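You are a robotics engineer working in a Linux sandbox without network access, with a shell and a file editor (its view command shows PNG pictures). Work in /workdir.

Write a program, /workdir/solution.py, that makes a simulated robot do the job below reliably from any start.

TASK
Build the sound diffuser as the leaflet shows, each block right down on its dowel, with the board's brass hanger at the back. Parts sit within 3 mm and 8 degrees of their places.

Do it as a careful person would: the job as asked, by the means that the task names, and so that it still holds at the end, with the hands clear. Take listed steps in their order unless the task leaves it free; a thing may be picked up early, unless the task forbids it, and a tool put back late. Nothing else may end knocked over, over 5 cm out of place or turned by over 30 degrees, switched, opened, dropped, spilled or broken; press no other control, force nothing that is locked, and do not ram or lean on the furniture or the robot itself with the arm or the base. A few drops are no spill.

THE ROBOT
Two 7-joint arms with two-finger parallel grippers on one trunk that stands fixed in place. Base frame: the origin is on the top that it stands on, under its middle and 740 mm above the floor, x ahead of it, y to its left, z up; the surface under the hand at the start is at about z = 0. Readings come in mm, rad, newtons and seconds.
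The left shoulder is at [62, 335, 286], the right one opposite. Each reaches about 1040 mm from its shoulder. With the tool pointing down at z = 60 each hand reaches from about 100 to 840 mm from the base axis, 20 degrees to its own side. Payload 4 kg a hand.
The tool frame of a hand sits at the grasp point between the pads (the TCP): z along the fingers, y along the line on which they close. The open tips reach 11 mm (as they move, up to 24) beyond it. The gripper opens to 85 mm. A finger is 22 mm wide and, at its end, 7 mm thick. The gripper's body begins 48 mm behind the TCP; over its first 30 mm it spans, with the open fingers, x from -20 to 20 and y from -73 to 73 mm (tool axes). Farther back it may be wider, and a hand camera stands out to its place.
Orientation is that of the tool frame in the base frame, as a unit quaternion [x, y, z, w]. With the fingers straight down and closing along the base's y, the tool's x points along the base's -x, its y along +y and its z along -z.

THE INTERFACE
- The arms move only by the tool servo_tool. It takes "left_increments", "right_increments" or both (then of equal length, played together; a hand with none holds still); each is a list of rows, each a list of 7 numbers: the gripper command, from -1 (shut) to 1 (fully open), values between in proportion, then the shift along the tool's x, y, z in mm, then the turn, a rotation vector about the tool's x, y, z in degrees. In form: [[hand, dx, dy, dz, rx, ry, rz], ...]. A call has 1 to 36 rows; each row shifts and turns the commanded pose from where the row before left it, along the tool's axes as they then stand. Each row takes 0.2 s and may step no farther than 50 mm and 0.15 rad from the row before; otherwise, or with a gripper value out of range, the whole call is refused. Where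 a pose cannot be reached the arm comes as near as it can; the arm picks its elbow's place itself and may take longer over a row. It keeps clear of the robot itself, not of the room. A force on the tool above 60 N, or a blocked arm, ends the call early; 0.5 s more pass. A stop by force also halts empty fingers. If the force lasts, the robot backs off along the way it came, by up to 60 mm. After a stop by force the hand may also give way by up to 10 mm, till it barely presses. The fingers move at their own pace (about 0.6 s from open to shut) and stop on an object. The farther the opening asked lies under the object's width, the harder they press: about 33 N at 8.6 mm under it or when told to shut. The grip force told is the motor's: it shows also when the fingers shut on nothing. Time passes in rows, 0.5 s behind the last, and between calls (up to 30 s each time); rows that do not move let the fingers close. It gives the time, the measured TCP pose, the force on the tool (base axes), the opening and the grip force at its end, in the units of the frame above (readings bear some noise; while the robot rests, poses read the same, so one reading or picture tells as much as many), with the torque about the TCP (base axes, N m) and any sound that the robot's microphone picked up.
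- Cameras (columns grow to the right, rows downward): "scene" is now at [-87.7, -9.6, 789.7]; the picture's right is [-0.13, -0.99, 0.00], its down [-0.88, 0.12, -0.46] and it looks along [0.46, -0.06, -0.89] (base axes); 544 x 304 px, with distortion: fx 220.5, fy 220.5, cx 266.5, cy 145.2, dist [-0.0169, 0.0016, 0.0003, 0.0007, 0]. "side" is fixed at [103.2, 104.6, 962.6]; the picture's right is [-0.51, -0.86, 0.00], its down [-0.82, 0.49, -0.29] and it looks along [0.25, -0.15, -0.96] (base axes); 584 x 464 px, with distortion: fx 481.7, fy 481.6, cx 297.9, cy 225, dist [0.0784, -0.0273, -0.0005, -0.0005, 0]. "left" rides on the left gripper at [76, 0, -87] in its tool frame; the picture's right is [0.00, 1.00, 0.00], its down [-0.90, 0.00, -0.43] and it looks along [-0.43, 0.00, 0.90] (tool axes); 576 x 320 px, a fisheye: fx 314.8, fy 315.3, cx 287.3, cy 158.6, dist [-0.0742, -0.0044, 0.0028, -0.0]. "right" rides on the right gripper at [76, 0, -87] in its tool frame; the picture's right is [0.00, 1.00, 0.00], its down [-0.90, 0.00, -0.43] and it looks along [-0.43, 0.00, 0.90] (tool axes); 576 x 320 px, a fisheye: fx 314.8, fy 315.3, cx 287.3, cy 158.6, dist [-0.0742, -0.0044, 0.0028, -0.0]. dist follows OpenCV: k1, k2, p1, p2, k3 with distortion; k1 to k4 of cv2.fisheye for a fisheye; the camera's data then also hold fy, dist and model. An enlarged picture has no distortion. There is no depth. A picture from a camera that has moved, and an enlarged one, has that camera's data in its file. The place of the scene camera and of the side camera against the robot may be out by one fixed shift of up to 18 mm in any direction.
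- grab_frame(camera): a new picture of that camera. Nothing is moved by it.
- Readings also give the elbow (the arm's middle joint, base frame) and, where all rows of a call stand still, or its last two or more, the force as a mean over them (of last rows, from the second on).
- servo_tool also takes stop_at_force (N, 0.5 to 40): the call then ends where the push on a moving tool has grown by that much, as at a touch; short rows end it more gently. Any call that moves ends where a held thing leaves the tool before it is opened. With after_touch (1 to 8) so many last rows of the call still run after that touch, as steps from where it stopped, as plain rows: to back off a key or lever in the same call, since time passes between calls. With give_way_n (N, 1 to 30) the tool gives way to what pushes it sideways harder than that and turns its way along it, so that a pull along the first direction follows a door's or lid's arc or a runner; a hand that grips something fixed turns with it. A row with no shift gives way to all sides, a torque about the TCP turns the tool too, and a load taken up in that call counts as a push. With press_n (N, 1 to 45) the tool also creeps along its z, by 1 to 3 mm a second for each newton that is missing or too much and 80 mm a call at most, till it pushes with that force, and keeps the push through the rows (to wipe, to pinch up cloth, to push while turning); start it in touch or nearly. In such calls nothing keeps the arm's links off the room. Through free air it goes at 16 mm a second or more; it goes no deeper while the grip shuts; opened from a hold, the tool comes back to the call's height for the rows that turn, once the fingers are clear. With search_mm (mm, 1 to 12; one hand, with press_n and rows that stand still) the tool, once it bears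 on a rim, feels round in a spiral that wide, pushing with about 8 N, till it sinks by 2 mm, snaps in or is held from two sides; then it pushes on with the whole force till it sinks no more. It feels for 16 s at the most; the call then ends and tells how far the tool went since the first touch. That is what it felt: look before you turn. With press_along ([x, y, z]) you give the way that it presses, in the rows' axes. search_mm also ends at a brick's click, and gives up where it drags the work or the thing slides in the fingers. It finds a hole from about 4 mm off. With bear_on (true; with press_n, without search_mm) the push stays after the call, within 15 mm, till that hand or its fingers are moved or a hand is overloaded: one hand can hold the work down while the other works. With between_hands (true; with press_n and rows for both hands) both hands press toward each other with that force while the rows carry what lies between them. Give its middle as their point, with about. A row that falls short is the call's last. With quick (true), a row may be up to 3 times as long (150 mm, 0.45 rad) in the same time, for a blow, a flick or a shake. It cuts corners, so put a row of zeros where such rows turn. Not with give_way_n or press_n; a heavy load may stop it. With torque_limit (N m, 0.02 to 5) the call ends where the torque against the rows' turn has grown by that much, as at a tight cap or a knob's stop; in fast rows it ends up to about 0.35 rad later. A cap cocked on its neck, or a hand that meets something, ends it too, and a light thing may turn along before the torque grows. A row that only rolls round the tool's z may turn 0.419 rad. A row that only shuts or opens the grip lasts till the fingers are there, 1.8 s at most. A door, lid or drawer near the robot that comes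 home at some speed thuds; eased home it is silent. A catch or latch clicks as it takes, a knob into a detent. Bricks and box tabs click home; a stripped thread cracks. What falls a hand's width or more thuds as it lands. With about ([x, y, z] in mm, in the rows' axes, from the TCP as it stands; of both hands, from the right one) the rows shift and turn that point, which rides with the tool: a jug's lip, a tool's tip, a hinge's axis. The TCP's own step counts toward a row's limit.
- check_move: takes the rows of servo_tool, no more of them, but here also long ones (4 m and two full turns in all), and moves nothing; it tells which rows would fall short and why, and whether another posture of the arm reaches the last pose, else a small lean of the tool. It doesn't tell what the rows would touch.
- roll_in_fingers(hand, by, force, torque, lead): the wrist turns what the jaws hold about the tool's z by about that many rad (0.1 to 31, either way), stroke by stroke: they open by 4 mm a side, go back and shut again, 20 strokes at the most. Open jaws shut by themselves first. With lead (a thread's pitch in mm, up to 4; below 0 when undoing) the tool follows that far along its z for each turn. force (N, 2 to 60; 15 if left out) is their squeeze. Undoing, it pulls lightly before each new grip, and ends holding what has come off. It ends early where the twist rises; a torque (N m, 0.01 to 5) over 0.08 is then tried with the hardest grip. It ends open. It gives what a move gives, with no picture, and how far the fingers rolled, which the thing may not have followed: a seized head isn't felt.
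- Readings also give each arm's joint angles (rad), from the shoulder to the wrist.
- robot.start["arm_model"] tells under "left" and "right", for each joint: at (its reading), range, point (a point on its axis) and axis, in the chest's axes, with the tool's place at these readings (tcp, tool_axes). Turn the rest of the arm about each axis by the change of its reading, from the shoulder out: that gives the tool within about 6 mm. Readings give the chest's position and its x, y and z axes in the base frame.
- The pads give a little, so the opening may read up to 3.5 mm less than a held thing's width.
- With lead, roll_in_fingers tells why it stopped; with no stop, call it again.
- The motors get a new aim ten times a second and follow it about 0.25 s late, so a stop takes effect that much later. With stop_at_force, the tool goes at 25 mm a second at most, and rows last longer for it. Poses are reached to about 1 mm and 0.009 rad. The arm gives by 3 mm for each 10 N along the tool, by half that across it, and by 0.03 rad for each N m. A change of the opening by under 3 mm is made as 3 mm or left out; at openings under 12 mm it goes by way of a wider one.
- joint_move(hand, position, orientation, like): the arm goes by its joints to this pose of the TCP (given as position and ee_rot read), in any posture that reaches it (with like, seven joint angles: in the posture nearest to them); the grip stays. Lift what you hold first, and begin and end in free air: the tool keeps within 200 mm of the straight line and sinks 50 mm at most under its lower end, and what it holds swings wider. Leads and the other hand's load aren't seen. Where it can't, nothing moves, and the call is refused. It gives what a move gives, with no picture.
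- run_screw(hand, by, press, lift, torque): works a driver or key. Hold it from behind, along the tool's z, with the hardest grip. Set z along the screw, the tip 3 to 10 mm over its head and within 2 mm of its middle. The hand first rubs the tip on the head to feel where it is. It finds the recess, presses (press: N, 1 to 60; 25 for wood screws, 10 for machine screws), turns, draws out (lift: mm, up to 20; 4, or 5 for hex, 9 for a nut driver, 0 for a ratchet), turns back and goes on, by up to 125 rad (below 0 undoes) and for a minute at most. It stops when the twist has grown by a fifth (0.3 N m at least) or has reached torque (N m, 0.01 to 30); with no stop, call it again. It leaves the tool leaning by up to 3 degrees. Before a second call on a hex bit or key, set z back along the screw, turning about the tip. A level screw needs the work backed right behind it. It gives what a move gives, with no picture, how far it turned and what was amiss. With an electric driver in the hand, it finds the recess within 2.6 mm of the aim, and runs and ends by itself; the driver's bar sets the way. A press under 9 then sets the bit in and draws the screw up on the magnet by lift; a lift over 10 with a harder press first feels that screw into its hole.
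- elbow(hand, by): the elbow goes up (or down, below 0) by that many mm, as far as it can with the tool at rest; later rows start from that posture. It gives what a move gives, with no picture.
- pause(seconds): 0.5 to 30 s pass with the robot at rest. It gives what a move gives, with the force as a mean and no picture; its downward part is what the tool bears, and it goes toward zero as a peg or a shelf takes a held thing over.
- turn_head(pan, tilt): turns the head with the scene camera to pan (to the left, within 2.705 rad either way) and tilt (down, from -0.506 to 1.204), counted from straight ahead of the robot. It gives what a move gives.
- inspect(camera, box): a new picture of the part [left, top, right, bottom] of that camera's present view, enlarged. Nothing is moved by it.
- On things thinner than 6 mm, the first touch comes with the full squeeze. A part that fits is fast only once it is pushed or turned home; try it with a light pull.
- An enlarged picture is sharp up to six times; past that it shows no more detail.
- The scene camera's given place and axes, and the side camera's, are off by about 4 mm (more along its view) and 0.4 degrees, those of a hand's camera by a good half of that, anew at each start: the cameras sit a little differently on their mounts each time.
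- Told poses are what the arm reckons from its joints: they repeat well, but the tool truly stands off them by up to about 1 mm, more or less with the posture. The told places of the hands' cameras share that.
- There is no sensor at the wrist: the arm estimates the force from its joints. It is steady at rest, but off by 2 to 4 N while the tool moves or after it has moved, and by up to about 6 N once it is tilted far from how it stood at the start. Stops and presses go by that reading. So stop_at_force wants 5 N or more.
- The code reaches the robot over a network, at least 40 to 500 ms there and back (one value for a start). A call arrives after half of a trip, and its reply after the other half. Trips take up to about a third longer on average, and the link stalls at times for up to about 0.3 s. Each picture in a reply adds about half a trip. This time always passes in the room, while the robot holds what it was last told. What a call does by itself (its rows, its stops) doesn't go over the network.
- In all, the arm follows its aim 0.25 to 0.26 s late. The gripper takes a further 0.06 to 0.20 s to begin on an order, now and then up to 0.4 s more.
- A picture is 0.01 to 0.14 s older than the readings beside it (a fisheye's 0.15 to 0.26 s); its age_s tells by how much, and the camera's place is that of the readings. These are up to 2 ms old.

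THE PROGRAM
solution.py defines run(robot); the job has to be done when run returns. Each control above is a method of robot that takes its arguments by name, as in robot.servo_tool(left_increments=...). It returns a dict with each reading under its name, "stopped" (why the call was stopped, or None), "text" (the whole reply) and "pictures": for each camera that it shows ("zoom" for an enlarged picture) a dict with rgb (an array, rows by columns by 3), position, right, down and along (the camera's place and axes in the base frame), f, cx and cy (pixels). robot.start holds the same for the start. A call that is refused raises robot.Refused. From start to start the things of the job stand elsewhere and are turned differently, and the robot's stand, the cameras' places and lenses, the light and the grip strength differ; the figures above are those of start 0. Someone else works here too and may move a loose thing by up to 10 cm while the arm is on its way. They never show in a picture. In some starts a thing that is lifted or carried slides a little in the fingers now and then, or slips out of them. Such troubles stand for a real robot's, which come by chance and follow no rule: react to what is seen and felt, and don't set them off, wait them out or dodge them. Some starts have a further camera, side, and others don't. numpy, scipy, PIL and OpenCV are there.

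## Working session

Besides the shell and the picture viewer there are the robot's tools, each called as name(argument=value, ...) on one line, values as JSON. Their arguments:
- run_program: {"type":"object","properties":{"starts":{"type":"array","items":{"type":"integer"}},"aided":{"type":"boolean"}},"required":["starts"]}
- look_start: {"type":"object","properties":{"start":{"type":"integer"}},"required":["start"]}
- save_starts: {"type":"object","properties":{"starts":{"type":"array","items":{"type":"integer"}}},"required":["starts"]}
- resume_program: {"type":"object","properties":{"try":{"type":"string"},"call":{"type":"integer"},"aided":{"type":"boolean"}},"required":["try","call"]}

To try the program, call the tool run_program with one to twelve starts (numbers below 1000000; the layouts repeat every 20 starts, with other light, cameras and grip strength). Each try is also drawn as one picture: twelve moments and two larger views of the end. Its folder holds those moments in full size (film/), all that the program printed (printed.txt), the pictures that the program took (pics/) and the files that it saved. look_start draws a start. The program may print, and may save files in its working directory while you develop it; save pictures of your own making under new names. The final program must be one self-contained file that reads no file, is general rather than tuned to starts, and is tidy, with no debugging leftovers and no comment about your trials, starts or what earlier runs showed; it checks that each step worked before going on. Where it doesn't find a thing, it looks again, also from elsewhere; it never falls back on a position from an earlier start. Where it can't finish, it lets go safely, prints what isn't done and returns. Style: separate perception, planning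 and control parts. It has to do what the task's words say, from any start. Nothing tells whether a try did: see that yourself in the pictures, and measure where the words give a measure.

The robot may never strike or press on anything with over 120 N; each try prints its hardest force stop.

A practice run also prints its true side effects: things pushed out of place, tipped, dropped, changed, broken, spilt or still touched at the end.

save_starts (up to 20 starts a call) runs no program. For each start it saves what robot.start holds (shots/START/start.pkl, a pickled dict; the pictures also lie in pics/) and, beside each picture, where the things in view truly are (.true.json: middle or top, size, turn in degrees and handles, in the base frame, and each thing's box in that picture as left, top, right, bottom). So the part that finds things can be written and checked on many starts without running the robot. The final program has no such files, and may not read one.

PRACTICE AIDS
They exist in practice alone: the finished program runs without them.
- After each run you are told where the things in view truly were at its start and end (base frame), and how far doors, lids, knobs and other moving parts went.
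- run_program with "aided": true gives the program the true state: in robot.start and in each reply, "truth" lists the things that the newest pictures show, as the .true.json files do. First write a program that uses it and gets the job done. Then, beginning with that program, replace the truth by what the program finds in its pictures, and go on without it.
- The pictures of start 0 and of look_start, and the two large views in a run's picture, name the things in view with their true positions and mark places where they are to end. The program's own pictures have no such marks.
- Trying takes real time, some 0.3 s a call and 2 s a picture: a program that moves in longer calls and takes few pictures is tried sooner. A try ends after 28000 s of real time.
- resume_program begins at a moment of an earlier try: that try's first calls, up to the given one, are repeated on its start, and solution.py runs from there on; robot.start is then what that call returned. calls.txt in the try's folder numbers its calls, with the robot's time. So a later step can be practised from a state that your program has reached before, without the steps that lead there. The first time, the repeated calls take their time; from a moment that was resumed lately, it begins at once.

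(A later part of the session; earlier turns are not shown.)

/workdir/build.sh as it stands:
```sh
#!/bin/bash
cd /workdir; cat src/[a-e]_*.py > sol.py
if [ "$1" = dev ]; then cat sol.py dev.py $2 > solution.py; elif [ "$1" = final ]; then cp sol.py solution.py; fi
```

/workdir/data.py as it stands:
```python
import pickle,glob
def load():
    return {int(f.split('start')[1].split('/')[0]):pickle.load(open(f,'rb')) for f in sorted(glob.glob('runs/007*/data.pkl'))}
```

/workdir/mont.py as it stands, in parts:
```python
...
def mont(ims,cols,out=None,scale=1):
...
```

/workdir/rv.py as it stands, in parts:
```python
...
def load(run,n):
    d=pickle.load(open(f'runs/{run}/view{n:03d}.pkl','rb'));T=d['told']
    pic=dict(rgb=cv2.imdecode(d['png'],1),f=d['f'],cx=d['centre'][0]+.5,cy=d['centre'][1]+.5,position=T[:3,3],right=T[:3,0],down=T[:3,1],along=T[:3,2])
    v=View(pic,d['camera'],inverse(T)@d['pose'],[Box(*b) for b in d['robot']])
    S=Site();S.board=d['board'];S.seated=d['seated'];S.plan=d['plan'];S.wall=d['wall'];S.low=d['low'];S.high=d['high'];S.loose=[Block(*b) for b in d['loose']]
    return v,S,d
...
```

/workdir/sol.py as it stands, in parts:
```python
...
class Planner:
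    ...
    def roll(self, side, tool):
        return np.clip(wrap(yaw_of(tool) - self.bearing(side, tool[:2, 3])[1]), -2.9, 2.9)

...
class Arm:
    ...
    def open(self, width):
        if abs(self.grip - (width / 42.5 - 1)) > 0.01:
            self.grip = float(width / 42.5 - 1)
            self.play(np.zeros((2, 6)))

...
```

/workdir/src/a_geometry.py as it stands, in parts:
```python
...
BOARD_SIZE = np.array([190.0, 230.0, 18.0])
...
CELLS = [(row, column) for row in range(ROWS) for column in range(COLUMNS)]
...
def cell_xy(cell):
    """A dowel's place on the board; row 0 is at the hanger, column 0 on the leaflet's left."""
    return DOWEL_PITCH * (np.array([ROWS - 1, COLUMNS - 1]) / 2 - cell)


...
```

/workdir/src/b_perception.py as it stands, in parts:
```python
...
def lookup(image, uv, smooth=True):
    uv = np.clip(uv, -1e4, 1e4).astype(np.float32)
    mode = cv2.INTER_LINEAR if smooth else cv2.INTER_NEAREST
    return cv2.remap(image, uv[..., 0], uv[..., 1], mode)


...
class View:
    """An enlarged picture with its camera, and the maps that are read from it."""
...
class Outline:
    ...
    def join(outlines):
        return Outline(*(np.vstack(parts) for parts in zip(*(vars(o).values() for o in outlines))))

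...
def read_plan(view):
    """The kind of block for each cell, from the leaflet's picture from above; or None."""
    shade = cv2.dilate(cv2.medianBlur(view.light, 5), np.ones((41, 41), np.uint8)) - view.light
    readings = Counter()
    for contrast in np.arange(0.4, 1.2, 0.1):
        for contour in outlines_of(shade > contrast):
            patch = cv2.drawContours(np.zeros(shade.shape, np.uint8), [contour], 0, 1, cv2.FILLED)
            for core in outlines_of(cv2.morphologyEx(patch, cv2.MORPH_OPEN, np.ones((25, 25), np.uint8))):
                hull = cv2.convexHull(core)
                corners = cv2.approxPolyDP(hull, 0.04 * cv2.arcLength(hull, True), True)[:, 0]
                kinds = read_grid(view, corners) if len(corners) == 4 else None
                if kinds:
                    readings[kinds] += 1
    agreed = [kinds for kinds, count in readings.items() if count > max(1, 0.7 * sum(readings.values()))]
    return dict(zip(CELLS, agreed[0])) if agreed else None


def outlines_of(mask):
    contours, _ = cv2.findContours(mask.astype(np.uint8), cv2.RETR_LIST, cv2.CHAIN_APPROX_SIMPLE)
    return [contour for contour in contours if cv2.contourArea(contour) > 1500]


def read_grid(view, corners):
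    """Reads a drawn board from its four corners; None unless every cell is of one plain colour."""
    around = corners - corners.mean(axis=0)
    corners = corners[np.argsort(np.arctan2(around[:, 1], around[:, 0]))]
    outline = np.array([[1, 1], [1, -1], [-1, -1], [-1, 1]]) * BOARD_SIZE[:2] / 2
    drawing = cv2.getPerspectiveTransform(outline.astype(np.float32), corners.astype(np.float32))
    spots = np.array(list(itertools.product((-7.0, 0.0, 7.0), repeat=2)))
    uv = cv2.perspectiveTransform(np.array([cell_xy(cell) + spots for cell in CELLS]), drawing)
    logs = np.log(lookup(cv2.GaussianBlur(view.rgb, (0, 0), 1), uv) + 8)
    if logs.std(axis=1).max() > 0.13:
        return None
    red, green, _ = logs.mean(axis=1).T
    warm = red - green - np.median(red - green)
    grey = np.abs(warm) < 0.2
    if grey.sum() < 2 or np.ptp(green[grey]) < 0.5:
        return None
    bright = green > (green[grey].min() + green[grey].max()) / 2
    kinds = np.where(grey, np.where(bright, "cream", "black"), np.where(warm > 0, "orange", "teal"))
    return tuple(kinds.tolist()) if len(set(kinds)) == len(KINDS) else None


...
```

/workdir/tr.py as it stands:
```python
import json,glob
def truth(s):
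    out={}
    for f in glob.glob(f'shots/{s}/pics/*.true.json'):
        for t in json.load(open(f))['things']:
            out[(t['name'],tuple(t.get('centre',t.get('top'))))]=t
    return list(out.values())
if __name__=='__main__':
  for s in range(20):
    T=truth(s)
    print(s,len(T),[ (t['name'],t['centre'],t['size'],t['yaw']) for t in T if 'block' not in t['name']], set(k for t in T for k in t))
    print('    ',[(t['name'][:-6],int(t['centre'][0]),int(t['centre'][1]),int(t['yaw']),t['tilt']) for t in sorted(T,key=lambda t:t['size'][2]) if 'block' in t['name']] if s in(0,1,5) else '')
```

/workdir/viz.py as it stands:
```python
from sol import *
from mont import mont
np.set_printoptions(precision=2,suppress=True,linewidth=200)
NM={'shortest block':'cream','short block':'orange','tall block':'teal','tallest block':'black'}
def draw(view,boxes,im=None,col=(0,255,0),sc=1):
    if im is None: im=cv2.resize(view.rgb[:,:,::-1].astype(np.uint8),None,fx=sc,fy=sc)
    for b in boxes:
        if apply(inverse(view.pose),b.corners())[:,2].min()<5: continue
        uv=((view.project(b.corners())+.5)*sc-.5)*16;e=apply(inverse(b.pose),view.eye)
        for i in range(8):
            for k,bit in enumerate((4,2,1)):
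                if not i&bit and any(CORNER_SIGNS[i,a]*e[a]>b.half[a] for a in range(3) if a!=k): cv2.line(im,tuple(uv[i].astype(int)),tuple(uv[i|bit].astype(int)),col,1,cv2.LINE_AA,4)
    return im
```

```bash
cd /workdir && cat src/e_job.py; cat an.py seg.py rv.py
```

```text
# ======================================================================================
# The job
# ======================================================================================

MOST_STEPS = 90
MOST_SETBACKS = 20
HOME_WITHIN = 1.5           # a block this near to the board's face is right down
IN_THE_MOUTH = DOWEL_TOP - BOARD_TOP - 0.8      # below this height the dowel has entered the hole


class Mover:
    """Takes the arms through free air, one at a time."""

    def __init__(self, arms, planner):
        self.arms, self.planner = arms, planner

    def go(self, side, pose):
        self.park(OTHER[side])
        self._travel(self.arms[side], pose)

    def park(self, *sides):
        for side in sides or self.arms:
            arm = self.arms[side]
            pose = self.planner.parking(side, self.planner.roll(side, arm.pose))
            if not arm.parked or gap(arm.pose, pose)[0] > 15:
                self._travel(arm, pose)
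                arm.parked = True

    def _travel(self, arm, pose):
        if arm.kinematics.posture(pose) is None:
            raise Setback("a pose is out of reach")
        arm.parked = False
        for station in self.planner.route(arm.side, arm.joints, pose, arm.opening, arm.load and arm.load.box):
            arm.swing(station)

    def aloft(self, arm, pose):
        """The pose, raised till the hand and its load clear every block."""
        if arm.load is None:
            return above(pose, self.planner.hover_height())
        lowest = arm.load.box.moved(pose).corners()[:, 2].min()
        return raised(pose, max(self.planner.carry_height() - lowest, 0))

    def withdraw(self, arm):
        if gap(self.aloft(arm, arm.pose), arm.pose)[0] > 3:
            clear = backed_off(arm.pose)
            arm.slide(clear, self.aloft(arm, clear))


class Surveyor:
    """Takes the cameras to where they are needed and keeps the site up to date."""

    def __init__(self, body, site, planner, mover):
        self.body, self.site, self.planner, self.mover = body, site, planner, mover

    def survey(self):
        self.mover.park()
        self.body.face_table()
        votes = self.find_bare_board() + self.calibrate_hand("right")
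        self.look_over_table()
        self.read_leaflet()
        self.look_over_table()
        votes += self.calibrate_hand("left")
        if abs(votes) < 0.5:
            raise Stuck("the board's hanger was not found")
        if votes < 0:
            self.site.board = self.site.board @ turn("z", np.pi)
        self.search_table()

    def find_bare_board(self):
        """Finds the board from the head; gives a vote for the hanger's end."""
        for y in (-150, 150, -400):
            view = self.body.look_from_head([[120, y + 350, 0], [120, y - 350, 0], [560, y, 0]])
            rough, match = locate_board(view, {}, [], LEVEL)
            if match > 0.65:
                view = self.body.look_from_head(Box(rough, np.array([150, 150, 0])).corners())
                rough, match = locate_board(view, {}, [], LEVEL)
            if match > 0.65:
                self.site.board = self.body.calibration.add(view, rough)
                return hanger_vote(view, self.site.board)
        raise Stuck("the board was not found")

    def calibrate_hand(self, side):
        """Shows the bare board to a hand's camera from three sides; gives votes for the hanger's end."""
        site, votes = self.site, []
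        sense = np.copysign(1, self.planner.roll(side, self.body.arms[side].pose))
        for roll, z in ((2.0, 200), (0.5, 150), (-1.0, 170)):
            pose = self.planner.viewpoint(side, site.board[:2, 3], z, sense * roll)
            if pose is None:
                continue
            self.mover.go(side, pose)
            view = self.body.look(side)
            rough, match = fit_board(view, site.board, {}, [], LEVEL) if votes else (None, 0.0)
            if match < 0.7:
                rough, match = locate_board(view, {}, [], LEVEL)
            if abs(wrap(yaw_of(rough) - yaw_of(site.board))) > QUARTER:
                rough = rough @ turn("z", np.pi)
            if match > 0.65:
                site.board = self.body.calibration.add(view, rough)
                votes.append(hanger_vote(view, site.board))
        return sum(votes)

    def read_leaflet(self):
        self.mover.park()
        for aside, half_width in ((0, 240), (-100, 170), (100, 170), (-300, 240), (300, 240)):
            y = self.site.board[1, 3] + aside
            plan = read_plan(self.body.look_from_head(
                [[520, y + half_width, 40], [520, y - half_width, 40], [690, y, 330]]))
            if plan:
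                self.site.plan = plan
                return
        raise Stuck("the leaflet could not be read")

    def look_over_table(self):
        """Looks for the blocks and the table's end from the head, with both arms parked."""
        site = self.site
        self.mover.park()
        y = site.board[1, 3]
        for left, right in ((y + 30, y - 490), (y + 400, y - 120)):
            view = self.body.look_from_head([[60, left, 0], [60, right, 0], [540, y, 110]])
            if site.wall is None:
                site.wall = find_table_end(view, min(y - 250, site.low[1]))
            site.take_in(view)

    def look_again(self):
        """Finds everything anew after something unforeseen."""
        site = self.site
        self.mover.park()
        view = self.body.look_from_head(Box(site.board, np.array([220, 240, 0])).corners())
        if not site.refit_board(view):
            site.doubts.append(site.board[:2, 3])
        elif not site.seated and hanger_vote(view, site.board) < -0.2:
            site.board = site.board @ turn("z", np.pi)
        site.unseen[:] = 1
        self.look_over_table()
        self.search_table()

    def search_table(self):
        """Looks closely at doubtful places, then at what is least well seen while blocks lack."""
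        site, visited = self.site, []
        for _ in range(12):
            places = [block.xy for block in site.loose if not block.sure] + site.doubts
            if places:
                self.examine(places[0])
                continue
            found = any(map(site.lacking, KINDS)) and self.planner.search_viewpoint(visited)
            if not found:
                return
            if site.tumbled:
                self.examine(visited[-1][:2])
            else:
                self.mover.go(*found)
                self.body.arms[found[0]].open(85)
                site.take_in(self.body.look(found[0]))

    def examine(self, xy):
        """Looks at a place from several sides."""
        side, poses = self.planner.viewpoints_round(xy)
        views = []
        for pose in poses:
            self.mover.go(side, pose)
            self.body.arms[side].open(85)
            views.append(self.body.look(side))
        self.mover.park()
        views.append(self.body.look_from_head(Box(shift(*xy, 60), np.array([130, 170, 60])).corners()))
        if np.linalg.norm(xy - self.site.board[:2, 3]) < 120:
            self.site.refit_board(views[0])
        self.site.scrutinise(views, xy)


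class Job:
    def __init__(self, robot):
        self.body = Body(robot)
        self.arms = self.body.arms
        self.site = Site()
        self.planner = Planner(self.site, self.arms)
        self.mover = Mover(self.arms, self.planner)
        self.surveyor = Surveyor(self.body, self.site, self.planner, self.mover)

    def run(self):
        self.surveyor.survey()
        setbacks, upset = 0, False
        for _ in range(MOST_STEPS):
            try:
                if upset:
                    self.free_hands()
                    self.surveyor.look_again()
                    upset = False
                if self.step():
                    return
            except Setback as setback:
                setbacks, upset = setbacks + 1, True
                if setbacks > MOST_SETBACKS:
                    raise
                print(f"Looking again: {setback}.")
        raise Stuck("it takes too many steps")

    def step(self):
        """Does the next thing that the leaflet asks for; tells whether the diffuser is finished."""
        site = self.site
        if not site.seated and abs(yaw_of(site.board)) > np.radians(12):
            self.turn_board()
        elif site.next_kind():
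            self.carry_out(self.choose(site.next_kind()))
        else:
            self.surveyor.examine(site.board[:2, 3])
            return site.next_kind() is None
        return False

    def turn_board(self):
        """Lifts the board over the blocks by its two middle dowels and turns the hanger to the back."""
        site, goal = self.site, self.planner.board_place()
        way = self.planner.board_turn(goal)
        if way is None:
            raise Stuck("the board can't be turned")
        side, grasp, stations = way
        arm, planned = self.arms[side], site.board
        self.mover.go(side, self.mover.aloft(arm, planned @ grasp))
        arm.open(BOARD_OPENING)
        if not site.refit_board(self.body.look(side)) or gap(site.board, planned)[0] > 5:
            raise Setback("the board is not where it was")
        self.grip(arm, site.board @ grasp, DOWEL_PITCH + 2 * DOWEL_RADIUS)
        tumbled, site.tumbled = site.tumbled, True
        arm.slide(stations[0] @ grasp, pace=10)
        for station in stations[1:]:
            if max(gap(arm.pose, station @ grasp) / np.array([4, 0.05])) > 1:
                arm.swing(station @ grasp)
        arm.feel(raised(goal @ grasp, -3), force=TOUCH + 3)
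        if arm.pose[2, 3] > BOARD_GRIP_Z + 11:
            raise Setback("the board did not come down on the table")
        arm.open(BOARD_OPENING)
        site.board, site.tumbled = goal, tumbled
        self.mover.withdraw(arm)
        view = self.body.look(side)
        if not site.refit_board(view) or hanger_vote(view, site.board) < -0.2:
            raise Setback("the board does not lie as it was put")

    def choose(self, kind):
        """Fallen blocks come first, then the kind that is due, then whatever is in their way."""
        site, planner = self.site, self.planner
        fallen = sorted((block for block in site.loose if not block.standing), key=lambda block: -block.top)
        due = [block for block in site.blocks(kind) if block.standing]

        def ways():
            for block in fallen:
                yield block.kind == kind and planner.to_board([block])
                yield planner.to_table(block)
            for block in fallen:
                if board_box(site.board, 400).distance(block.pose[:3, 3]) < 0:
                    yield from clearings(block)
            yield due and planner.to_board(due)
            for block in due:
                yield planner.to_table(block)
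            for block in site.blocks(kind):
                yield from clearings(block)

        def clearings(block):
            for other in planner.in_the_way(block):
                if other in site.seated:
                    other = site.unseat(other, site.seated_block(other))
                yield planner.to_table(other)

        transfer = next(filter(None, ways()), None)
        if transfer is None:
            raise Stuck(f"no {kind} block is in reach" if site.blocks(kind) else f"a {kind} block is missing")
        return transfer

    def carry_out(self, transfer):
        if not transfer.block.sure:
            self.surveyor.examine(transfer.block.xy)
            return
        arm = self.arms[transfer.side]
        self.planner.failed.append(transfer)
        self.pick(arm, transfer)
        if transfer.cell:
            self.insert(arm, transfer.cell, transfer.goal)
        else:
            self.set_down(arm, transfer.goal)
        self.planner.failed.pop()

    def grip(self, arm, tool, width):
        arm.feel(at_height(backed_off(tool), arm.pose[2, 3]), backed_off(tool), tool)
        if gap(arm.pose, tool)[0] > 3:
            raise Setback("the hand met something on its way down")
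        opening = arm.opening
        arm.shut()
        if not arm.holds(width):
            arm.open(opening)
            raise Setback("the fingers did not close on the part")

    def pick(self, arm, transfer):
        site, block = self.site, transfer.block
        planned = block.pose
        self.mover.go(arm.side, self.mover.aloft(arm, raised(backed_off(planned @ transfer.grasp), 15)))
        arm.open(transfer.opening)
        if block.standing:
            view = self.body.look(arm.side)
            block.grain = np.inf
            block.sure = site.refit(view, block)
            site.take_in(view)
            hand = apply(block.pose @ transfer.grasp, hand_points(transfer.opening))
            if not block.sure or gap(block.pose, planned)[0] > 15 or nearest(hand, site.solids(but=block)) < 1:
                raise Setback("the blocks do not stand where they did")
            if site.tumbled and hole_vote(view, block, view.depth([])) > 0.3:
                block.sure = False
                raise Setback("a block stands on its head")
        block.sure = False
        self.grip(arm, block.pose @ transfer.grasp, WIDTH)
        site.loose.remove(block)
        arm.load = Block(block.kind, inverse(transfer.grasp))
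        arm.load.pose[[0, 2], 3] = (inverse(arm.pose) @ block.pose)[[0, 2], 3]
        arm.slide(raised(arm.pose, 8), self.mover.aloft(arm, raised(arm.pose, 20)))
        self.check_load(arm)

    @staticmethod
    def check_load(arm):
        if not arm.holds(WIDTH):
            raise Setback("a block slipped out of the fingers")

    def sight_load(self, arm):
        """Measures how the block sits in the fingers; gives the picture."""
        self.check_load(arm)
        view = self.body.look(arm.side)
        held = held_pose(view, Block(arm.load.kind, arm.pose @ arm.load.pose), arm.pose)
        arm.load.pose = inverse(arm.pose) @ held.pose
        return view

    def insert(self, arm, cell, goal):
        site = self.site
        for radius, pecks in ((0.0, 0), (1.5, 4), (2.8, 6)):
            for _ in range(3):
                over = self.mover.aloft(arm, site.board @ goal @ inverse(arm.load.pose))
                if max(gap(arm.pose, at_height(over, arm.pose[2, 3])) / np.array([12, 0.15])) > 1:
                    self.mover.go(arm.side, over)
                if not site.refit_board(self.sight_load(arm), [arm.load.box.moved(arm.pose)]):
                    raise Setback("the board is not where it was")
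                home = site.board @ goal @ inverse(arm.load.pose)
                if max(gap(arm.pose, at_height(home, arm.pose[2, 3])) / np.array([12, 0.15])) <= 1:
                    break
            offsets = [shift(*radius * np.array([np.cos(a), np.sin(a)]))
                       for a in np.linspace(0, 2 * np.pi, pecks, endpoint=False) + np.pi / 4]
            if any(self.push_home(arm, offset @ home) for offset in [np.eye(4)] + offsets):
                return self.release_in(arm, cell)
            arm.slide(self.mover.aloft(arm, arm.pose))
        site.doubts.append(arm.pose[:2, 3])
        raise Setback("a block did not go down on its dowel")

    def push_home(self, arm, home):
        """Lowers the block till it bears; unless it is right down, lifts it off again by a little."""
        def proud():
            self.check_load(arm)
            return arm.pose[2, 3] - home[2, 3]

        arm.feel(at_height(home, arm.pose[2, 3]), raised(home, -3))
        if HOME_WITHIN < proud() < IN_THE_MOUTH:
            arm.feel(raised(arm.pose, -proud() - 3), pace=2.0, force=2 * TOUCH)
        if proud() <= HOME_WITHIN:
            return True
        arm.slide(raised(arm.pose, 5))
        return False

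    def release_in(self, arm, cell):
        """Lets go of a block on its dowel and sees that it stays there."""
        site = self.site
        arm.open(NARROW)
        arm.load = None
        site.note_seated(cell)
        arm.slide(raised(arm.pose, 8), self.mover.aloft(arm, raised(arm.pose, 60)))
        view, block = self.body.look(arm.side), None
        if site.refit_board(view):
            expected = site.seated_block(cell)
            block, _ = Scrutiny([view], expected.kind, site.solids(but=cell)).fit(expected.pose, LEVEL, 1.0)
        if block is None or block.match < 0.3 or not site.sits_in(cell, block):
            site.doubts.append(site.seated_block(cell).xy)
            raise Setback("a block does not seem to sit right")

    def set_down(self, arm, goal):
        self.mover.go(arm.side, self.mover.aloft(arm, goal @ inverse(arm.load.pose)))
        self.sight_load(arm)
        tool = goal @ inverse(arm.load.pose)
        arm.feel(at_height(tool, arm.pose[2, 3]), raised(tool, -1.5))
        self.check_load(arm)
        if arm.pose[2, 3] > tool[2, 3] + 8:
            raise Setback("a block met something on its way down")
        self.site.loose.append(Block(arm.load.kind, goal))
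        self.site.loose[-1].sure = self.site.loose[-1].standing
        arm.open(NARROW)
        arm.load = None
        self.mover.withdraw(arm)

    def free_hands(self):
        """Sets down whatever is still held and takes the hands up out of the way."""
        for arm in self.arms.values():
            if arm.load and not arm.holds(WIDTH):
                arm.load, self.site.tumbled = None, True
                self.site.doubts.append(arm.pose[:2, 3])
            if arm.load:
                self.mover.withdraw(arm)
                goal = self.planner.unloading(arm.side, arm.load)
                if goal is not None:
                    self.set_down(arm, goal)
            if arm.grip < -0.99 and arm.opening > 5:
                self.let_go(arm)
            self.mover.withdraw(arm)

    def let_go(self, arm):
        """Lowers what the fingers hold till it bears, and opens them."""
        arm.feel(at_height(arm.pose, fingertip(arm.opening) + 5), force=TOUCH + 3)
        arm.open(min(arm.opening + 10, 85))
        arm.load, self.site.tumbled = None, True
        self.site.doubts.append(arm.pose[:2, 3])

    def give_up(self, reason):
        site = self.site
        try:
            self.free_hands()
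            self.mover.park()
        except Setback as setback:
            print(f"The hands could not be taken clear: {setback}.")
        print(f"The diffuser is not finished: {reason}.")
        for kind in KINDS:
            for row, column in site.open_cells(kind):
                print(f"Not fitted: the {kind} block in row {row + 1} from the hanger, column {column + 1}.")


def run(robot):
    job = Job(robot)
    try:
        job.run()
    except (Stuck, Setback) as reason:
        job.give_up(reason)
    else:
        print("The diffuser is built.")
import sys,glob,re,numpy as np
for f in sorted(glob.glob(f'runs/{sys.argv[1]}*/log.txt')):
    T=open(f).read();out=[]
    for seg in T.split('NEXT')[1:]:
        m=re.match(r" \('(\w)\w*', '(\w).*lean (\d+)",seg)
        if not m: out.append('NONE');continue
        H=[(float(a),np.array(b.split(),float)) for a,b in re.findall(r'held m([\d.]+) \[(.*?)\]',seg)]
        s=m[1]+m[2].upper()+('^'+m[3] if m[3]!='0' else '')
        for a,h in H:
            if np.abs(h).max()>1.5 or a<.6: s+='(%.2f:%.1f,%.1f,%.1f,%.0f°)'%(a,*h[[0,1,2,4]])
        s+='R'*(len(H)-1)+'p'*seg.count('push False')+'T'*(not re.search(r'\(\d, \d\)',seg.split('\n')[0]))+'X'*seg.count('SCRUT')+'D'*seg.count('DROP')+'S'*seg.count('left the tool')+'!'*seg.count('!!!');out.append(s)
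    print(f.split('/')[1],*out,re.findall('END.*',T))
import sys,re
for a in sys.argv[1:]:
    if '_' in a: S=open(f'runs/{a}/log.txt').read().split('NEXT');continue
    for l in ('NEXT'+S[int(a)+1]).split('\n'):
        if l and 'loose' not in l: print(re.sub(r'\s+',' ',l.replace('stop_at_force','G').replace('the force on the tool changed by as much as was asked','TOUCH').split('; the comm')[0].replace('stopped in row','row').replace(' hand)',')'))[:170])
from viz import *
import pickle,sys
def load(run,n):
    d=pickle.load(open(f'runs/{run}/view{n:03d}.pkl','rb'));T=d['told']
    pic=dict(rgb=cv2.imdecode(d['png'],1),f=d['f'],cx=d['centre'][0]+.5,cy=d['centre'][1]+.5,position=T[:3,3],right=T[:3,0],down=T[:3,1],along=T[:3,2])
    v=View(pic,d['camera'],inverse(T)@d['pose'],[Box(*b) for b in d['robot']])
    S=Site();S.board=d['board'];S.seated=d['seated'];S.plan=d['plan'];S.wall=d['wall'];S.low=d['low'];S.high=d['high'];S.loose=[Block(*b) for b in d['loose']]
    return v,S,d
if __name__=='__main__':
    ims=[]
    for a in sys.argv[3:]:
        if '_' in a: run=a;continue
        v,S,d=load(run,int(a.rstrip('r')));im=draw(v,S.solids() if S.board is not None and a[-1]!='r' else []);cv2.putText(im,run[4:]+' '+a,(5,20),0,.6,(255,255,255),2);ims.append(im)
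    mont(ims,int(sys.argv[1]),'v/r.png',float(sys.argv[2]))
```

```bash
cd /workdir && python an.py 010; for s in 42 44 48 56 59; do echo == $s; grep -h '!!!' runs/010_start$s/log.txt | cut -c1-260 | uniq -c; done
```

```text
010_start42 cL cLX! cR^20 cR^40X! cR^30XD! cR^30XX! cR^20 oR^30T cR^40RRRpppppppppppppX! cR^30RRRpppppppppppppX! cL^30!! cL oL oR oR oRXD! oL oL^10 tL tL tRXD! tR tR bRT tR bR bRXD! bR^75T bR^60TX bR^60T bR bR bR bR^20X! bL^120T bL^105TX bL^30(0.87:3.0,-0.0,-1.4,6°)R! bR^10X! bL^120T bL^105TX bL^40(0.83:-0.6,0.0,0.8,2°)RRRpppppppppppppX! bL^10X! bL^40XX! bL^40XX! bL^40XX! bL^60T bLTXX! bR^120T bR^60TX bR^45TX! bR^45T! ['END real 2999 cpu 184']
010_start44 cL(0.75:-1.6,-0.4,-0.2,0°) cL^10XXD! cL^10(0.80:1.0,-0.1,-3.1,0°) cL^20 cL^30(0.85:2.0,0.4,2.6,-0°) cL^30(0.83:2.0,0.6,3.9,5°) oR^30T cR^20XXSSS!! ['END real 441 cpu 30']
010_start48 cL cL^10 cL^10! oLT cL^20 tRT oR^15T cR^30XD! cL^105T cL^105TX cL^105T cL^105TX cL^60T cLX! cL^120T!!!!!!!!!!!!!!!!!!!!!!!!!!!!!!!!!!!!!! ['END real 672 cpu 52']
010_start50 ['END real 36 cpu 5']
010_start56 cL cLXD! cR^20(0.78:2.8,-0.2,10.7,-0°) cR^30(0.84:0.3,-0.4,-2.4,-0°)Rp oRT cL tL^15TXS! tL^135TX! tR^135T tR^120TX tR^60T tRT cL^150RTX!!!!!!!!! cR^120(0.83:-0.3,-0.6,-0.8,12°)T cR^120TX cL^105T cL^105TX cL^105T cL^105TX cL^75T cL^40X cL^45(0.80:-4.1,-0.4,0.1,0°)T cL^20X! cL^135T!!!!!!!!!!!!!!!!!!!!!!!!!! ['END real 1150 cpu 93']
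010_start59 cRXD! cR cR^10 cR^20 tRT tRT tRT tRT tRT tRT tRTXS! tRTXS! tRT tRT tRT tRT tRTXS! tRT tRT tRT tRT tRT tRT tRT tRT tRT tRT tRT tRT tRT tRT tR(0.89:0.3,-0.4,4.1,-0°)T tRT tRT tRT tRT tRT tRT tRT tRT tRT tRT tRTXS! tR^15T tR^15T tR^15T tR^15T tR^15T tR^15T tR^15T tR^15(0.91:-0.7,0.4,4.9,0°)T tR^15T tR^15T tR^15T tR^15T tR^15T tR^15T tR^15T tR^15T tR^15T tR^15T tR^15T tR^15T tR^15TXS! tRTXSSS! tR^15T tR^15T tR^15T tR^15T tR^15T tR^15TXSSS! tR^45T oR^15T cR^30 oR^15TXSSS! oR^15T oRT oRT oRT oRT oRT oRT oRT oRT cR^40 oR oR(0.86:0.2,-0.4,3.1,0°) oR^10XD! oR^60T!!!!!!! ['END real 3173 cpu 274']
== 42
      1 !!! Setback a block does not seem to sit right
      1 !!! Setback the fingers did not close on the part
      1 !!! Setback a block slipped out of the fingers
      1 !!! Setback the fingers did not close on the part
      2 !!! Setback a block did not go down on its dowel
      2 !!! Setback joint_move was refused: it found no way there; nothing moved
      3 !!! Setback a block slipped out of the fingers
      1 !!! Setback a block stands on its head
      1 !!! Setback the board is not where it was
      1 !!! Setback a block stands on its head
      1 !!! Setback a block did not go down on its dowel
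      1 !!! Setback a block stands on its head
      3 !!! Setback the hand met something on its way down
      1 !!! Setback the fingers did not close on the part
      2 !!! Setback the hand met something on its way down
== 44
      1 !!! Setback a block slipped out of the fingers
      1 !!! Setback the right arm did not arrive (stopped in row 5 (right hand): the held thing left the tool; the commanded pose is now the measured one)
      1 !!! Stuck no cream block is in reach
== 48
      1 !!! Setback the fingers did not close on the part
      1 !!! Setback a block slipped out of the fingers
      1 !!! Setback a block stands on its head
     38 !!! Setback joint_move was refused: it found no way there; nothing moved
== 56
      2 !!! Setback a block slipped out of the fingers
      1 !!! Setback the fingers did not close on the part
      8 !!! Setback joint_move was refused: it found no way there; nothing moved
      1 !!! Setback a block met something on its way down
      1 !!! Setback a block stands on its head
     26 !!! Setback joint_move was refused: it found no way there; nothing moved
== 59
      6 !!! Setback a block slipped out of the fingers
      1 !!! Setback the right arm did not arrive (stopped in row 6 (right hand): the held thing left the tool; the commanded pose is now the measured one)
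      1 !!! Setback the right arm did not arrive (stopped in row 5 (right hand): the held thing left the tool; the commanded pose is now the measured one)
      1 !!! Setback the right arm did not arrive (stopped (right hand): the held thing left the tool; the commanded pose is now the measured one)
      1 !!! Setback a block slipped out of the fingers
      4 !!! Setback joint_move was refused: it found no way there; nothing moved
      1 !!! Stuck it takes too many steps
      2 !!! Setback joint_move was refused: it found no way there; nothing moved
```

```bash
cd /workdir && cat runs/010_start50/log.txt | cut -c1-200; python rv.py 3 0.5 010_start50 6r 7r 8r 9r 10r 11r
```

```text
  #1 4s joint l [369.6 409.6 420.2] F [0.4 0.4 0.5] w 85.3 
  #2 6s joint r [ 378.  -297.4  420.2] F [-0.6 -1.2 -1.1] w 85.3 
  #3 7s turn_ r [ 378.2 -297.8  419.8] F [-0.7 -1.4 -1.2] w 85.3 
  #4 8s pause r [ 378.2 -297.8  419.9] F [-0.6 -1.3 -1.1] w 85.3 
  #6 look scene pic 1
  #7 look scene pic 2
  #8 13s joint r [ 350.  -317.   199.9] F [-0.9 -1.6  0.7] w 85.3 
  #9 look right pic 3
  #10 19s joint r [ 349.8 -327.2  150.3] F [-0.4 -1.3  0.9] w 85.3 
  #11 look right pic 4
  #12 24s joint r [ 350.2 -327.   169.7] F [-0.5 -0.6 -0.1] w 85.3 
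  #13 look right pic 5
  #14 28s joint r [ 377.7 -297.7  420.7] F [-0.4 -1.1  0.2] w 85.3 
  #15 look scene pic 6
    loose [1, 1, 3, 1] lack [0, 0, 0, 0] wall -768.0 weak []
  #16 look scene pic 7
    loose [2, 3, 4, 2] lack [0, 0, 0, 0] wall -768.0 weak []
  #17 33s joint r [ 228.4 -602.3  419.9] F [-1.3  0.3  0.1] w 85.3 
  #18 look scene pic 8
  #19 look scene pic 9
  #20 look scene pic 10
  #21 look scene pic 11
  #22 look scene pic 12
!!! Stuck the leaflet could not be read
PRINT The diffuser is not finished: the leaflet could not be read.
END real 36 cpu 5
```

View /workdir/v/r.png

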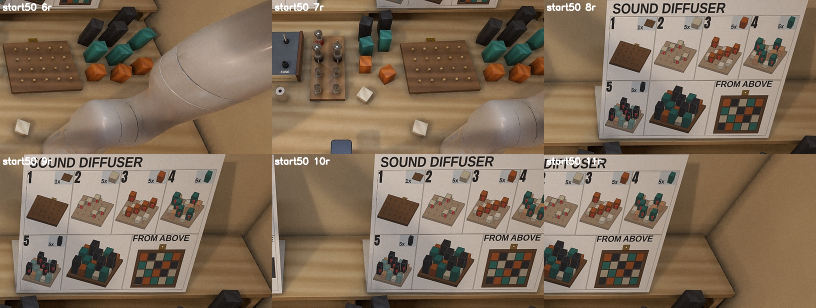

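```bash
cd /workdir && cat viz.py t_leaf.py; ./build.sh; cat > t1.py <<'E'
from rv import *
v,S,d=load('010_start50',8)
print(v.rgb.shape)
shade = cv2.dilate(cv2.medianBlur(v.light, 5), np.ones((41, 41), np.uint8)) - v.light
for contrast in np.arange(0.4, 1.2, 0.1):
    for contour in outlines_of(shade > contrast):
        patch = cv2.drawContours(np.zeros(shade.shape, np.uint8), [contour], 0, 1, cv2.FILLED)
        for core in outlines_of(cv2.morphologyEx(patch, cv2.MORPH_OPEN, np.ones((25, 25), np.uint8))):
            hull = cv2.convexHull(core)
            corners = cv2.approxPolyDP(hull, 0.04 * cv2.arcLength(hull, True), True)[:, 0]
            if len(corners)==4 and corners[:,0].min()>300 and corners[:,1].min()>150:
                around = corners - corners.mean(axis=0)
                corners = corners[np.argsort(np.arctan2(around[:, 1], around[:, 0]))]
                outline = np.array([[1, 1], [1, -1], [-1, -1], [-1, 1]]) * BOARD_SIZE[:2] / 2
                drawing = cv2.getPerspectiveTransform(outline.astype(np.float32), corners.astype(np.float32))
                spots = np.array(list(itertools.product((-7.0, 0.0, 7.0), repeat=2)))
                uv = cv2.perspectiveTransform(np.array([cell_xy(cell) + spots for cell in CELLS]), drawing)
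                logs = np.log(lookup(cv2.GaussianBlur(v.rgb, (0, 0), 1), uv) + 8)
                r,g,b=logs.mean(1).T
                print(contrast,corners.tolist(),logs.std(axis=1).max());print(np.round(r-g,2),np.round(g,2),np.round(g-b,2))
cv2.imwrite('v/a.png',cv2.resize(v.rgb[...,::-1].astype(np.uint8),None,fx=1.5,fy=1.5))
E
python t1.py | head -30
```

```text
from sol import *
from mont import mont
np.set_printoptions(precision=2,suppress=True,linewidth=200)
NM={'shortest block':'cream','short block':'orange','tall block':'teal','tallest block':'black'}
def draw(view,boxes,im=None,col=(0,255,0),sc=1):
    if im is None: im=cv2.resize(view.rgb[:,:,::-1].astype(np.uint8),None,fx=sc,fy=sc)
    for b in boxes:
        if apply(inverse(view.pose),b.corners())[:,2].min()<5: continue
        uv=((view.project(b.corners())+.5)*sc-.5)*16;e=apply(inverse(b.pose),view.eye)
        for i in range(8):
            for k,bit in enumerate((4,2,1)):
                if not i&bit and any(CORNER_SIGNS[i,a]*e[a]>b.half[a] for a in range(3) if a!=k): cv2.line(im,tuple(uv[i].astype(int)),tuple(uv[i|bit].astype(int)),col,1,cv2.LINE_AA,4)
    return im
from viz import *
from data import *
import sol
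D=load();ims=[]
og=sol.read_grid
def rg(v,c):
    r=og(v,c);print('   ',c.ravel(),r and ''.join(k[0] for k in r));return r
for s,d in D.items():
    z=[z for t,c,z,r in d['views'] if t=='leaf'][0]
    sol.read_grid=rg if s in(18,22) else og
    p=read_plan(View(z,'scene',np.eye(4),[]));print(s,p and ''.join(k[0] for k in p.values()))
(307, 544, 3)
0.4 [[354, 191], [441, 191], [427, 266], [343, 266]] 0.18161951
[ 0.64  0.08  0.13 -0.52  0.56 -0.55  0.13  0.08  0.63  0.1   0.12 -0.56  0.64  0.1   0.13  0.11  0.62 -0.56  0.13 -0.54] [4.24 3.78 4.85 4.41 4.16 4.45 4.84 3.79 4.21 3.75 4.85 4.43 4.21 3.74 4.81 3.83 4.23 4.42 4.8  4.41] [ 0.6   0.    0.18  0.12  0.52  0.11  0.18  0.    0.59  0.02  0.18  0.11  0.61 -0.    0.18  0.04  0.58  0.11  0.19  0.11]
0.5 [[355, 191], [441, 191], [426, 266], [343, 266]] 0.18083808
[ 0.64  0.08  0.13 -0.52  0.56 -0.55  0.13  0.08  0.63  0.11  0.12 -0.56  0.64  0.1   0.13  0.11  0.62 -0.56  0.13 -0.54] [4.24 3.78 4.85 4.41 4.16 4.45 4.85 3.79 4.21 3.75 4.85 4.43 4.21 3.74 4.81 3.83 4.23 4.42 4.8  4.41] [ 0.6   0.    0.18  0.11  0.52  0.11  0.18 -0.    0.59  0.02  0.18  0.11  0.61 -0.    0.18  0.04  0.58  0.11  0.18  0.11]
0.6 [[355, 191], [441, 191], [427, 265], [343, 266]] 0.14711271
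[ 0.64  0.08  0.13 -0.54  0.58 -0.55  0.12  0.08  0.64  0.1   0.12 -0.55  0.64  0.1   0.13  0.11  0.62 -0.55  0.13 -0.54] [4.24 3.78 4.85 4.42 4.17 4.45 4.85 3.79 4.2  3.75 4.85 4.43 4.21 3.74 4.81 3.84 4.22 4.42 4.81 4.41] [ 0.6   0.    0.18  0.11  0.53  0.11  0.18 -0.    0.6   0.02  0.18  0.11  0.61 -0.    0.18  0.05  0.57  0.11  0.18  0.11]
0.7 [[354, 192], [441, 191], [427, 265], [343, 266]] 0.18137255
[ 0.65  0.08  0.13 -0.52  0.56 -0.55  0.13  0.08  0.63  0.1   0.12 -0.55  0.64  0.1   0.13  0.11  0.62 -0.56  0.13 -0.54] [4.24 3.78 4.85 4.41 4.16 4.45 4.85 3.79 4.21 3.75 4.85 4.43 4.21 3.74 4.81 3.83 4.23 4.42 4.81 4.41] [ 0.6   0.    0.18  0.12  0.52  0.11  0.18 -0.    0.59  0.02  0.18  0.11  0.61 -0.    0.18  0.04  0.58  0.11  0.18  0.11]
0.7999999999999999 [[354, 192], [440, 191], [427, 265], [344, 265]] 0.27526355
[ 0.65  0.08  0.13 -0.48  0.48 -0.55  0.13  0.08  0.63  0.12  0.12 -0.55  0.64  0.1   0.13  0.12  0.62 -0.55  0.13 -0.54] [4.24 3.78 4.84 4.38 4.15 4.45 4.84 3.79 4.21 3.76 4.85 4.43 4.2  3.74 4.81 3.85 4.22 4.42 4.81 4.41] [ 0.6   0.    0.18  0.12  0.47  0.11  0.18  0.    0.58  0.04  0.18  0.11  0.61 -0.    0.18  0.05  0.58  0.11  0.18  0.11]
0.8999999999999999 [[355, 192], [440, 191], [426, 265], [344, 265]] 0.274541
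[ 0.65  0.08  0.13 -0.49  0.48 -0.55  0.13  0.08  0.63  0.13  0.12 -0.55  0.64  0.1   0.13  0.12  0.62 -0.56  0.13 -0.54] [4.24 3.78 4.85 4.39 4.15 4.45 4.84 3.79 4.2  3.76 4.85 4.43 4.2  3.74 4.8  3.85 4.22 4.42 4.81 4.4 ] [ 0.6   0.    0.18  0.12  0.47  0.11  0.18  0.    0.58  0.04  0.18  0.11  0.61 -0.    0.18  0.05  0.58  0.11  0.18  0.11]
0.9999999999999999 [[355, 215], [417, 198], [397, 259], [365, 259]] 0.2815846
[-0.39  0.11  0.12  0.08  0.22 -0.15 -0.55 -0.24  0.65  0.46  0.46  0.38  0.04  0.04  0.2   0.63  0.62 -0.36 -0.55 -0.21] [4.38 4.8  4.85 3.79 3.94 4.36 4.44 4.29 4.2  4.06 4.19 4.16 4.06 4.16 4.08 4.23 4.23 4.32 4.43 4.33] [0.13 0.17 0.18 0.01 0.13 0.15 0.11 0.18 0.62 0.39 0.42 0.41 0.22 0.27 0.25 0.6  0.55 0.14 0.11 0.15]
0.9999999999999999 [[355, 192], [440, 192], [427, 264], [344, 265]] 0.20260955
[ 0.64  0.08  0.13 -0.53  0.54 -0.54  0.12  0.08  0.64  0.1   0.12 -0.55  0.64  0.1   0.13  0.13  0.61 -0.55  0.13 -0.54] [4.24 3.78 4.85 4.41 4.15 4.45 4.85 3.79 4.21 3.75 4.84 4.43 4.21 3.74 4.81 3.87 4.22 4.41 4.81 4.4 ] [ 0.6   0.    0.18  0.11  0.51  0.11  0.18 -0.    0.6   0.02  0.17  0.11  0.61 -0.    0.18  0.06  0.56  0.11  0.18  0.11]
```

View /workdir/v/a.png

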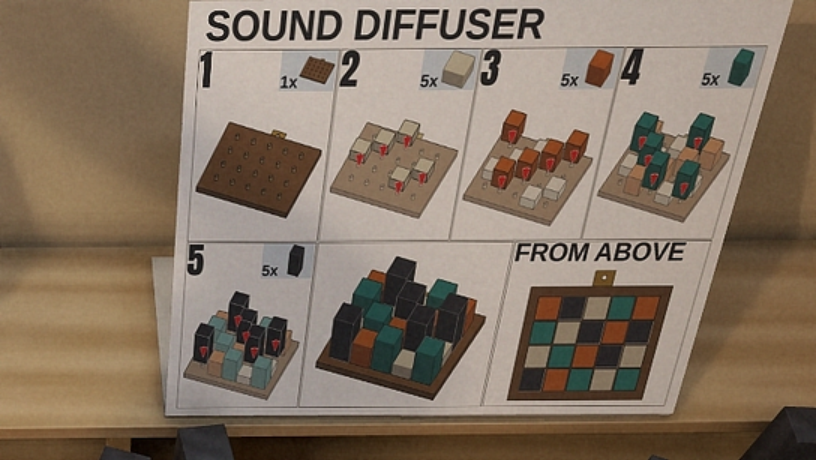

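```bash
cd /workdir && python - <<'E'
import re
p='src/b_perception.py';s=open(p).read()
old=s[s.index("                hull = cv2.convexHull(core)\n"):s.index("                if kinds:\n")]
s=s.replace(old,"""                corners = corners_of(core)
                kinds = corners is not None and read_grid(view, corners)
""")
s=s.replace("cv2.RETR_LIST, cv2.CHAIN_APPROX_SIMPLE)","cv2.RETR_LIST, cv2.CHAIN_APPROX_NONE)")
s=s.replace('''def read_grid(view, corners):''','''def corners_of(contour):
    """Where the four sides of an outline meet; None if it has another shape."""
    hull = cv2.convexHull(contour)
    rough = cv2.approxPolyDP(hull, 0.04 * cv2.arcLength(hull, True), True)[:, 0]
    points, sides = contour[:, 0].astype(np.float32), []
    for a, b in zip(rough, np.roll(rough, 1, axis=0)):
        middle = points[np.linalg.norm(points - (a + b) / 2, axis=1) < 0.35 * np.linalg.norm(a - b)]
        if len(rough) != 4 or len(middle) < 5:
            return None
        du, dv, u, v = cv2.fitLine(middle, cv2.DIST_L1, 0, 0.01, 0.01).ravel()
        sides.append(np.cross([u, v, 1.0], [u + du, v + dv, 1.0]))
    meets = np.cross(sides, np.roll(sides, 1, axis=0))
    return meets[:, :2] / meets[:, 2:] if np.abs(meets[:, 2]).min() > 0.5 else None


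def read_grid(view, corners):''')
open(p,'w').write(s)
E
./build.sh; cat > t_leaf.py <<'E'
from rv import *
from data import *
import glob,os
D=load();out=[]
for s,d in D.items():
    z=[z for t,c,z,r in d['views'] if t=='leaf'][0]
    p=read_plan(View(z,'scene',np.eye(4),[]));out.append((s,p and ''.join(k[0] for k in p.values())=='obctotcbobctobcbotct'))
print(out)
import rv
print([bool(read_plan(rv.load('010_start50',n)[0])) for n in range(6,13)])
E
python t_leaf.py; grep -h -B1 'left the tool' runs/0{09,10}_*/log.txt | grep -v '^--' | grep -v '!!!\|PRINT' | sed 's/the held thing.*//; s/  */ /g' | cut -c1-130; grep -h SCRUT runs/010_start59/log.txt | sed 's/array//g; s/  */ /g' | cut -c1-220
```

```text
[(18, True), (20, True), (22, True), (25, True), (26, True), (28, True), (3, True), (30, True), (31, True), (36, True)]
[False, False, True, True, True, True, False]
 #32 64s servo l [ 153.3 -155.8 154.7] F [ 0. -0.6 -0.4] w 37.9 
 #33 66s joint l [248.8 -60.1 154.2] F [-0.4 0.5 0.5] w 0.0 stopped (left hand): 
 #60 119s servo l [ 213.4 -231.2 154.4] F [-0.5 -0.6 -1. ] w 37.9 
 #61 120s joint l [ 262.4 -165.2 155.1] F [ 1.4 1. -0.4] w 0.0 stopped (left hand): 
 #137 356s servo r [ 253.8 -408.7 36. ] F [ 1. -0.5 1.9] w 38.0 
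 #138 357s servo r [ 253.8 -408.7 122.8] F [ 2. 0.2 -0.5] w 0.0 stopped in row 5 (right hand): 
 held m0.87 [-1. -1.2 -0.8 -0. -0. 0. ]
 #126 284s servo l [372. 180.5 189.9] F [1.9 2.7 2.4] w 0.0 stop_at_force stopped in row 2 (left hand): 
 held m0.90 [-0.4 -0.4 -0.2 -0. -0. 0. ]
 #170 377s servo r [ 340.5 -323.4 111. ] F [ 0.6 0.6 -0.6] w 20.7 stop_at_force stopped in row 5 (right hand): 
 #194 429s servo r [ 339.4 -323.9 204.9] F [ 0.5 -1.4 -0.9] w 38.1 
 #195 432s joint r [ 340.3 -324.6 205.1] F [ 0.2 0.5 -1.2] w 0.0 stopped (right hand): 
 #260 572s servo r [ 339.6 -323.6 204.5] F [ 1. -1.1 -1. ] w 38.1 
 #261 575s joint r [ 339.7 -324.3 203.8] F [ 1.6 -0.5 0.4] w 0.0 stopped (right hand): 
 #557 1232s servo r [ 340. -323.3 204.3] F [ 0.3 -0.5 -1.4] w 38.1 
 #558 1234s joint r [ 339.9 -323.8 203.9] F [ 0.1 -1.5 -0.5] w 0.0 stopped (right hand): 
 #798 1724s servo r [ 341. -322.2 84. ] F [ 0. -1.5 0.7] w 38.1 
 #799 1725s servo r [ 340.4 -322.2 200.2] F [ 1.2 -2.1 -0.8] w 0.0 stopped in row 6 (right hand): 
 #819 1772s servo r [ 337.8 -309.6 83.4] F [ 1.9 -0.5 -0.3] w 38.1 
 #820 1774s servo r [ 337.7 -309.3 193.5] F [ 1.1 -0.7 -1. ] w 0.0 stopped in row 6 (right hand): 
 #895 1942s servo r [ 341.8 -322.9 84. ] F [ 0.6 -0.6 -0.4] w 38.1 
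 #896 1944s servo r [ 342.7 -322.7 165.9] F [ 0.7 -1.6 -0.8] w 0.0 stopped in row 5 (right hand): 
 #950 2070s servo r [ 293.8 -337.8 180.7] F [ 1.9 -1.2 -1.2] w 38.1 
 #951 2072s joint r [ 273.7 -340.9 180. ] F [ 2. -1.3 0. ] w 0.0 stopped (right hand): 
 SCRUT [150.6 90.5] 5 lack [0, 0, 0, 0] seated 0
 SCRUT [ 340.8 -324.5] 5 lack [0, 0, 0, 0] seated 3
 SCRUT [ 340.3 -325.1] 5 lack [0, 0, 0, 0] seated 3
 SCRUT [ 340.7 -325. ] 5 lack [0, 0, 0, 0] seated 3
 SCRUT [ 340.7 -323. ] 5 lack [0, 0, 0, 0] seated 3
 SCRUT [ 338.9 -309.6] 5 lack [0, 0, 0, 0] seated 3
 SCRUT [ 299.3 -319. ] 5 lack [0, 0, 0, 0] seated 3
 SCRUT [ 342.7 -322.7] 5 lack [0, 0, 0, 0] seated 3 ('teal', ([ 363.4, -304.2, 43.9]), ([36., 41., 83.]), '0.76')
 SCRUT [ 277.2 -339.3] 5 lack [0, 0, 0, 0] seated 4
 SCRUT [ 271. -102.4] 5 lack [0, 0, 0, 0] seated 7 ('orange', ([127.3, -67.5, 19. ]), ([71., 70., -0.]), '0.74')
```

```bash
cd /workdir && python -c "import mujoco" ; python -c "import pybullet"; ls shots | tr '\n' ' '; ls shots/4 shots/4/pics; cat mont.py t_plan.py data.py; python - <<'E'
import cv2,glob
from mont import mont
ims=[]
for s in (2,4,8,16,19,10):
    f=glob.glob(f'shots/{s}/pics/*scene.png')[0];im=cv2.imread(f)[50:260,120:450];im=cv2.resize(im,None,fx=1.6,fy=1.6,interpolation=cv2.INTER_CUBIC);cv2.putText(im,str(s),(5,20),0,.7,(255,255,255),2);ims.append(im)
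mont(ims,3,'v/a.png',1)
E
```

```text
0 1 10 11 12 13 14 15 16 17 18 19 2 3 4 5 6 7 8 9 shots/4:
pics
start.pkl

shots/4/pics:
000_left.json
000_left.png
000_left.true.json
000_right.json
000_right.png
000_right.true.json
000_scene.json
000_scene.png
000_scene.true.json
000_side.json
000_side.png
000_side.true.json
import sys,cv2,numpy as np
def mont(ims,cols,out=None,scale=1):
    ims=[cv2.imread(i) if isinstance(i,str) else i for i in ims]
    if scale!=1: ims=[cv2.resize(i,None,fx=scale,fy=scale,interpolation=cv2.INTER_CUBIC if scale>1 else cv2.INTER_AREA) for i in ims]
    h=max(i.shape[0] for i in ims);w=max(i.shape[1] for i in ims)
    rows=(len(ims)+cols-1)//cols
    M=np.zeros((rows*h,cols*w,3),np.uint8)
    for k,i in enumerate(ims): M[k//cols*h:k//cols*h+i.shape[0],k%cols*w:k%cols*w+i.shape[1]]=i
    if out: cv2.imwrite(out,M)
    return M
if __name__=='__main__':
    mont(sys.argv[4:],int(sys.argv[2]),sys.argv[1],float(sys.argv[3]))
from viz import *
from tr import truth
import pickle,time,sys
d0=pickle.load(open('shots/0/start.pkl','rb'))
K={h:Kinematics(d0['arm_model'][h],d0['chest position']) for h in ('left','right')}
PLAN=dict(zip(CELLS,[{'o':'orange','b':'black','c':'cream','t':'teal'}[c] for c in 'obctotcbobctobcbotct']))
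def site_of(s):
    T=truth(s);S=Site();S.plan=PLAN
    t=[t for t in T if 'board' in t['name']][0];S.board=planar(*t['centre'][:2],np.radians(t['yaw']+90))@shift(-12.5)
    S.loose=[Block(NM[t['name']],planar(*t['centre'][:2],np.radians(t['yaw']),HEIGHT[NM[t['name']]]/2),.8,.5) for t in T if t['name'] in NM]
    c=np.vstack([b.corners() for b in S.solids()]);S.low=c[:,:2].min(0);S.high=c[:,:2].max(0);S.wall=S.board[1,3]-432
    return S
if __name__=='__main__':
 for s in map(int,sys.argv[1:]):
    S=site_of(s);P=Planner(S,K);t0=time.time();out=[];n=len(S.loose)
    if abs(yaw_of(S.board))>.2:
        g=P.board_place();r=P.board_turn(g);out.append('turn %s %s'%(r and r[0],(g-S.board)[:2,3]));S.board=g
    else: out.append('yaw %.0f'%np.degrees(yaw_of(S.board)))
    J={h:K[h].posture(P.parking(h)) for h in K};busy=None
    for k in KINDS:
        while S.blocks(k):
            t=P.next_block(k,J,busy,lambda o:0)
            if t is None: out.append('NONE %s %s'%(k,[b.xy for b in S.blocks(k)]));S.loose=[b for b in S.loose if b.kind!=k];break
            if busy and busy!=t.side: J[busy]=K[busy].posture(P.parking(busy))
            busy=t.side;h=at_height(t.block.pose@t.grasp,HOVER);r1=P.route(busy,J[busy],h,t.opening);S.loose.remove(t.block);z=P.carry_height()
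            e=raised(S.board@t.goal@t.grasp,z-18);r2=P.route(busy,K[busy].posture(raised(t.block.pose@t.grasp,z)),e,38,Block(k,inverse(t.grasp)).box)
            J[busy]=K[busy].posture(at_height(e,max(165,e[2,3]-50)));S.seated[t.cell]=k
            lean=np.degrees(np.arccos(min(1,-t.grasp[2,2])))
            out.append('%s%s%.0f%s%s%s'%(k[0],busy[0].upper(),t.cost,'^%.0f'%lean if lean>1 else '','n' if t.opening<50 else '','*'*(len(r1)+len(r2)-2)))
    print(s,n,'t%.0f'%(time.time()-t0),*out,flush=True)
import pickle,glob
def load():
    return {int(f.split('start')[1].split('/')[0]):pickle.load(open(f,'rb')) for f in sorted(glob.glob('runs/007*/data.pkl'))}Traceback (most recent call last):
  File "<string>", line 1, in <module>
    import pybullet
ModuleNotFoundError: No module named 'pybullet'
```

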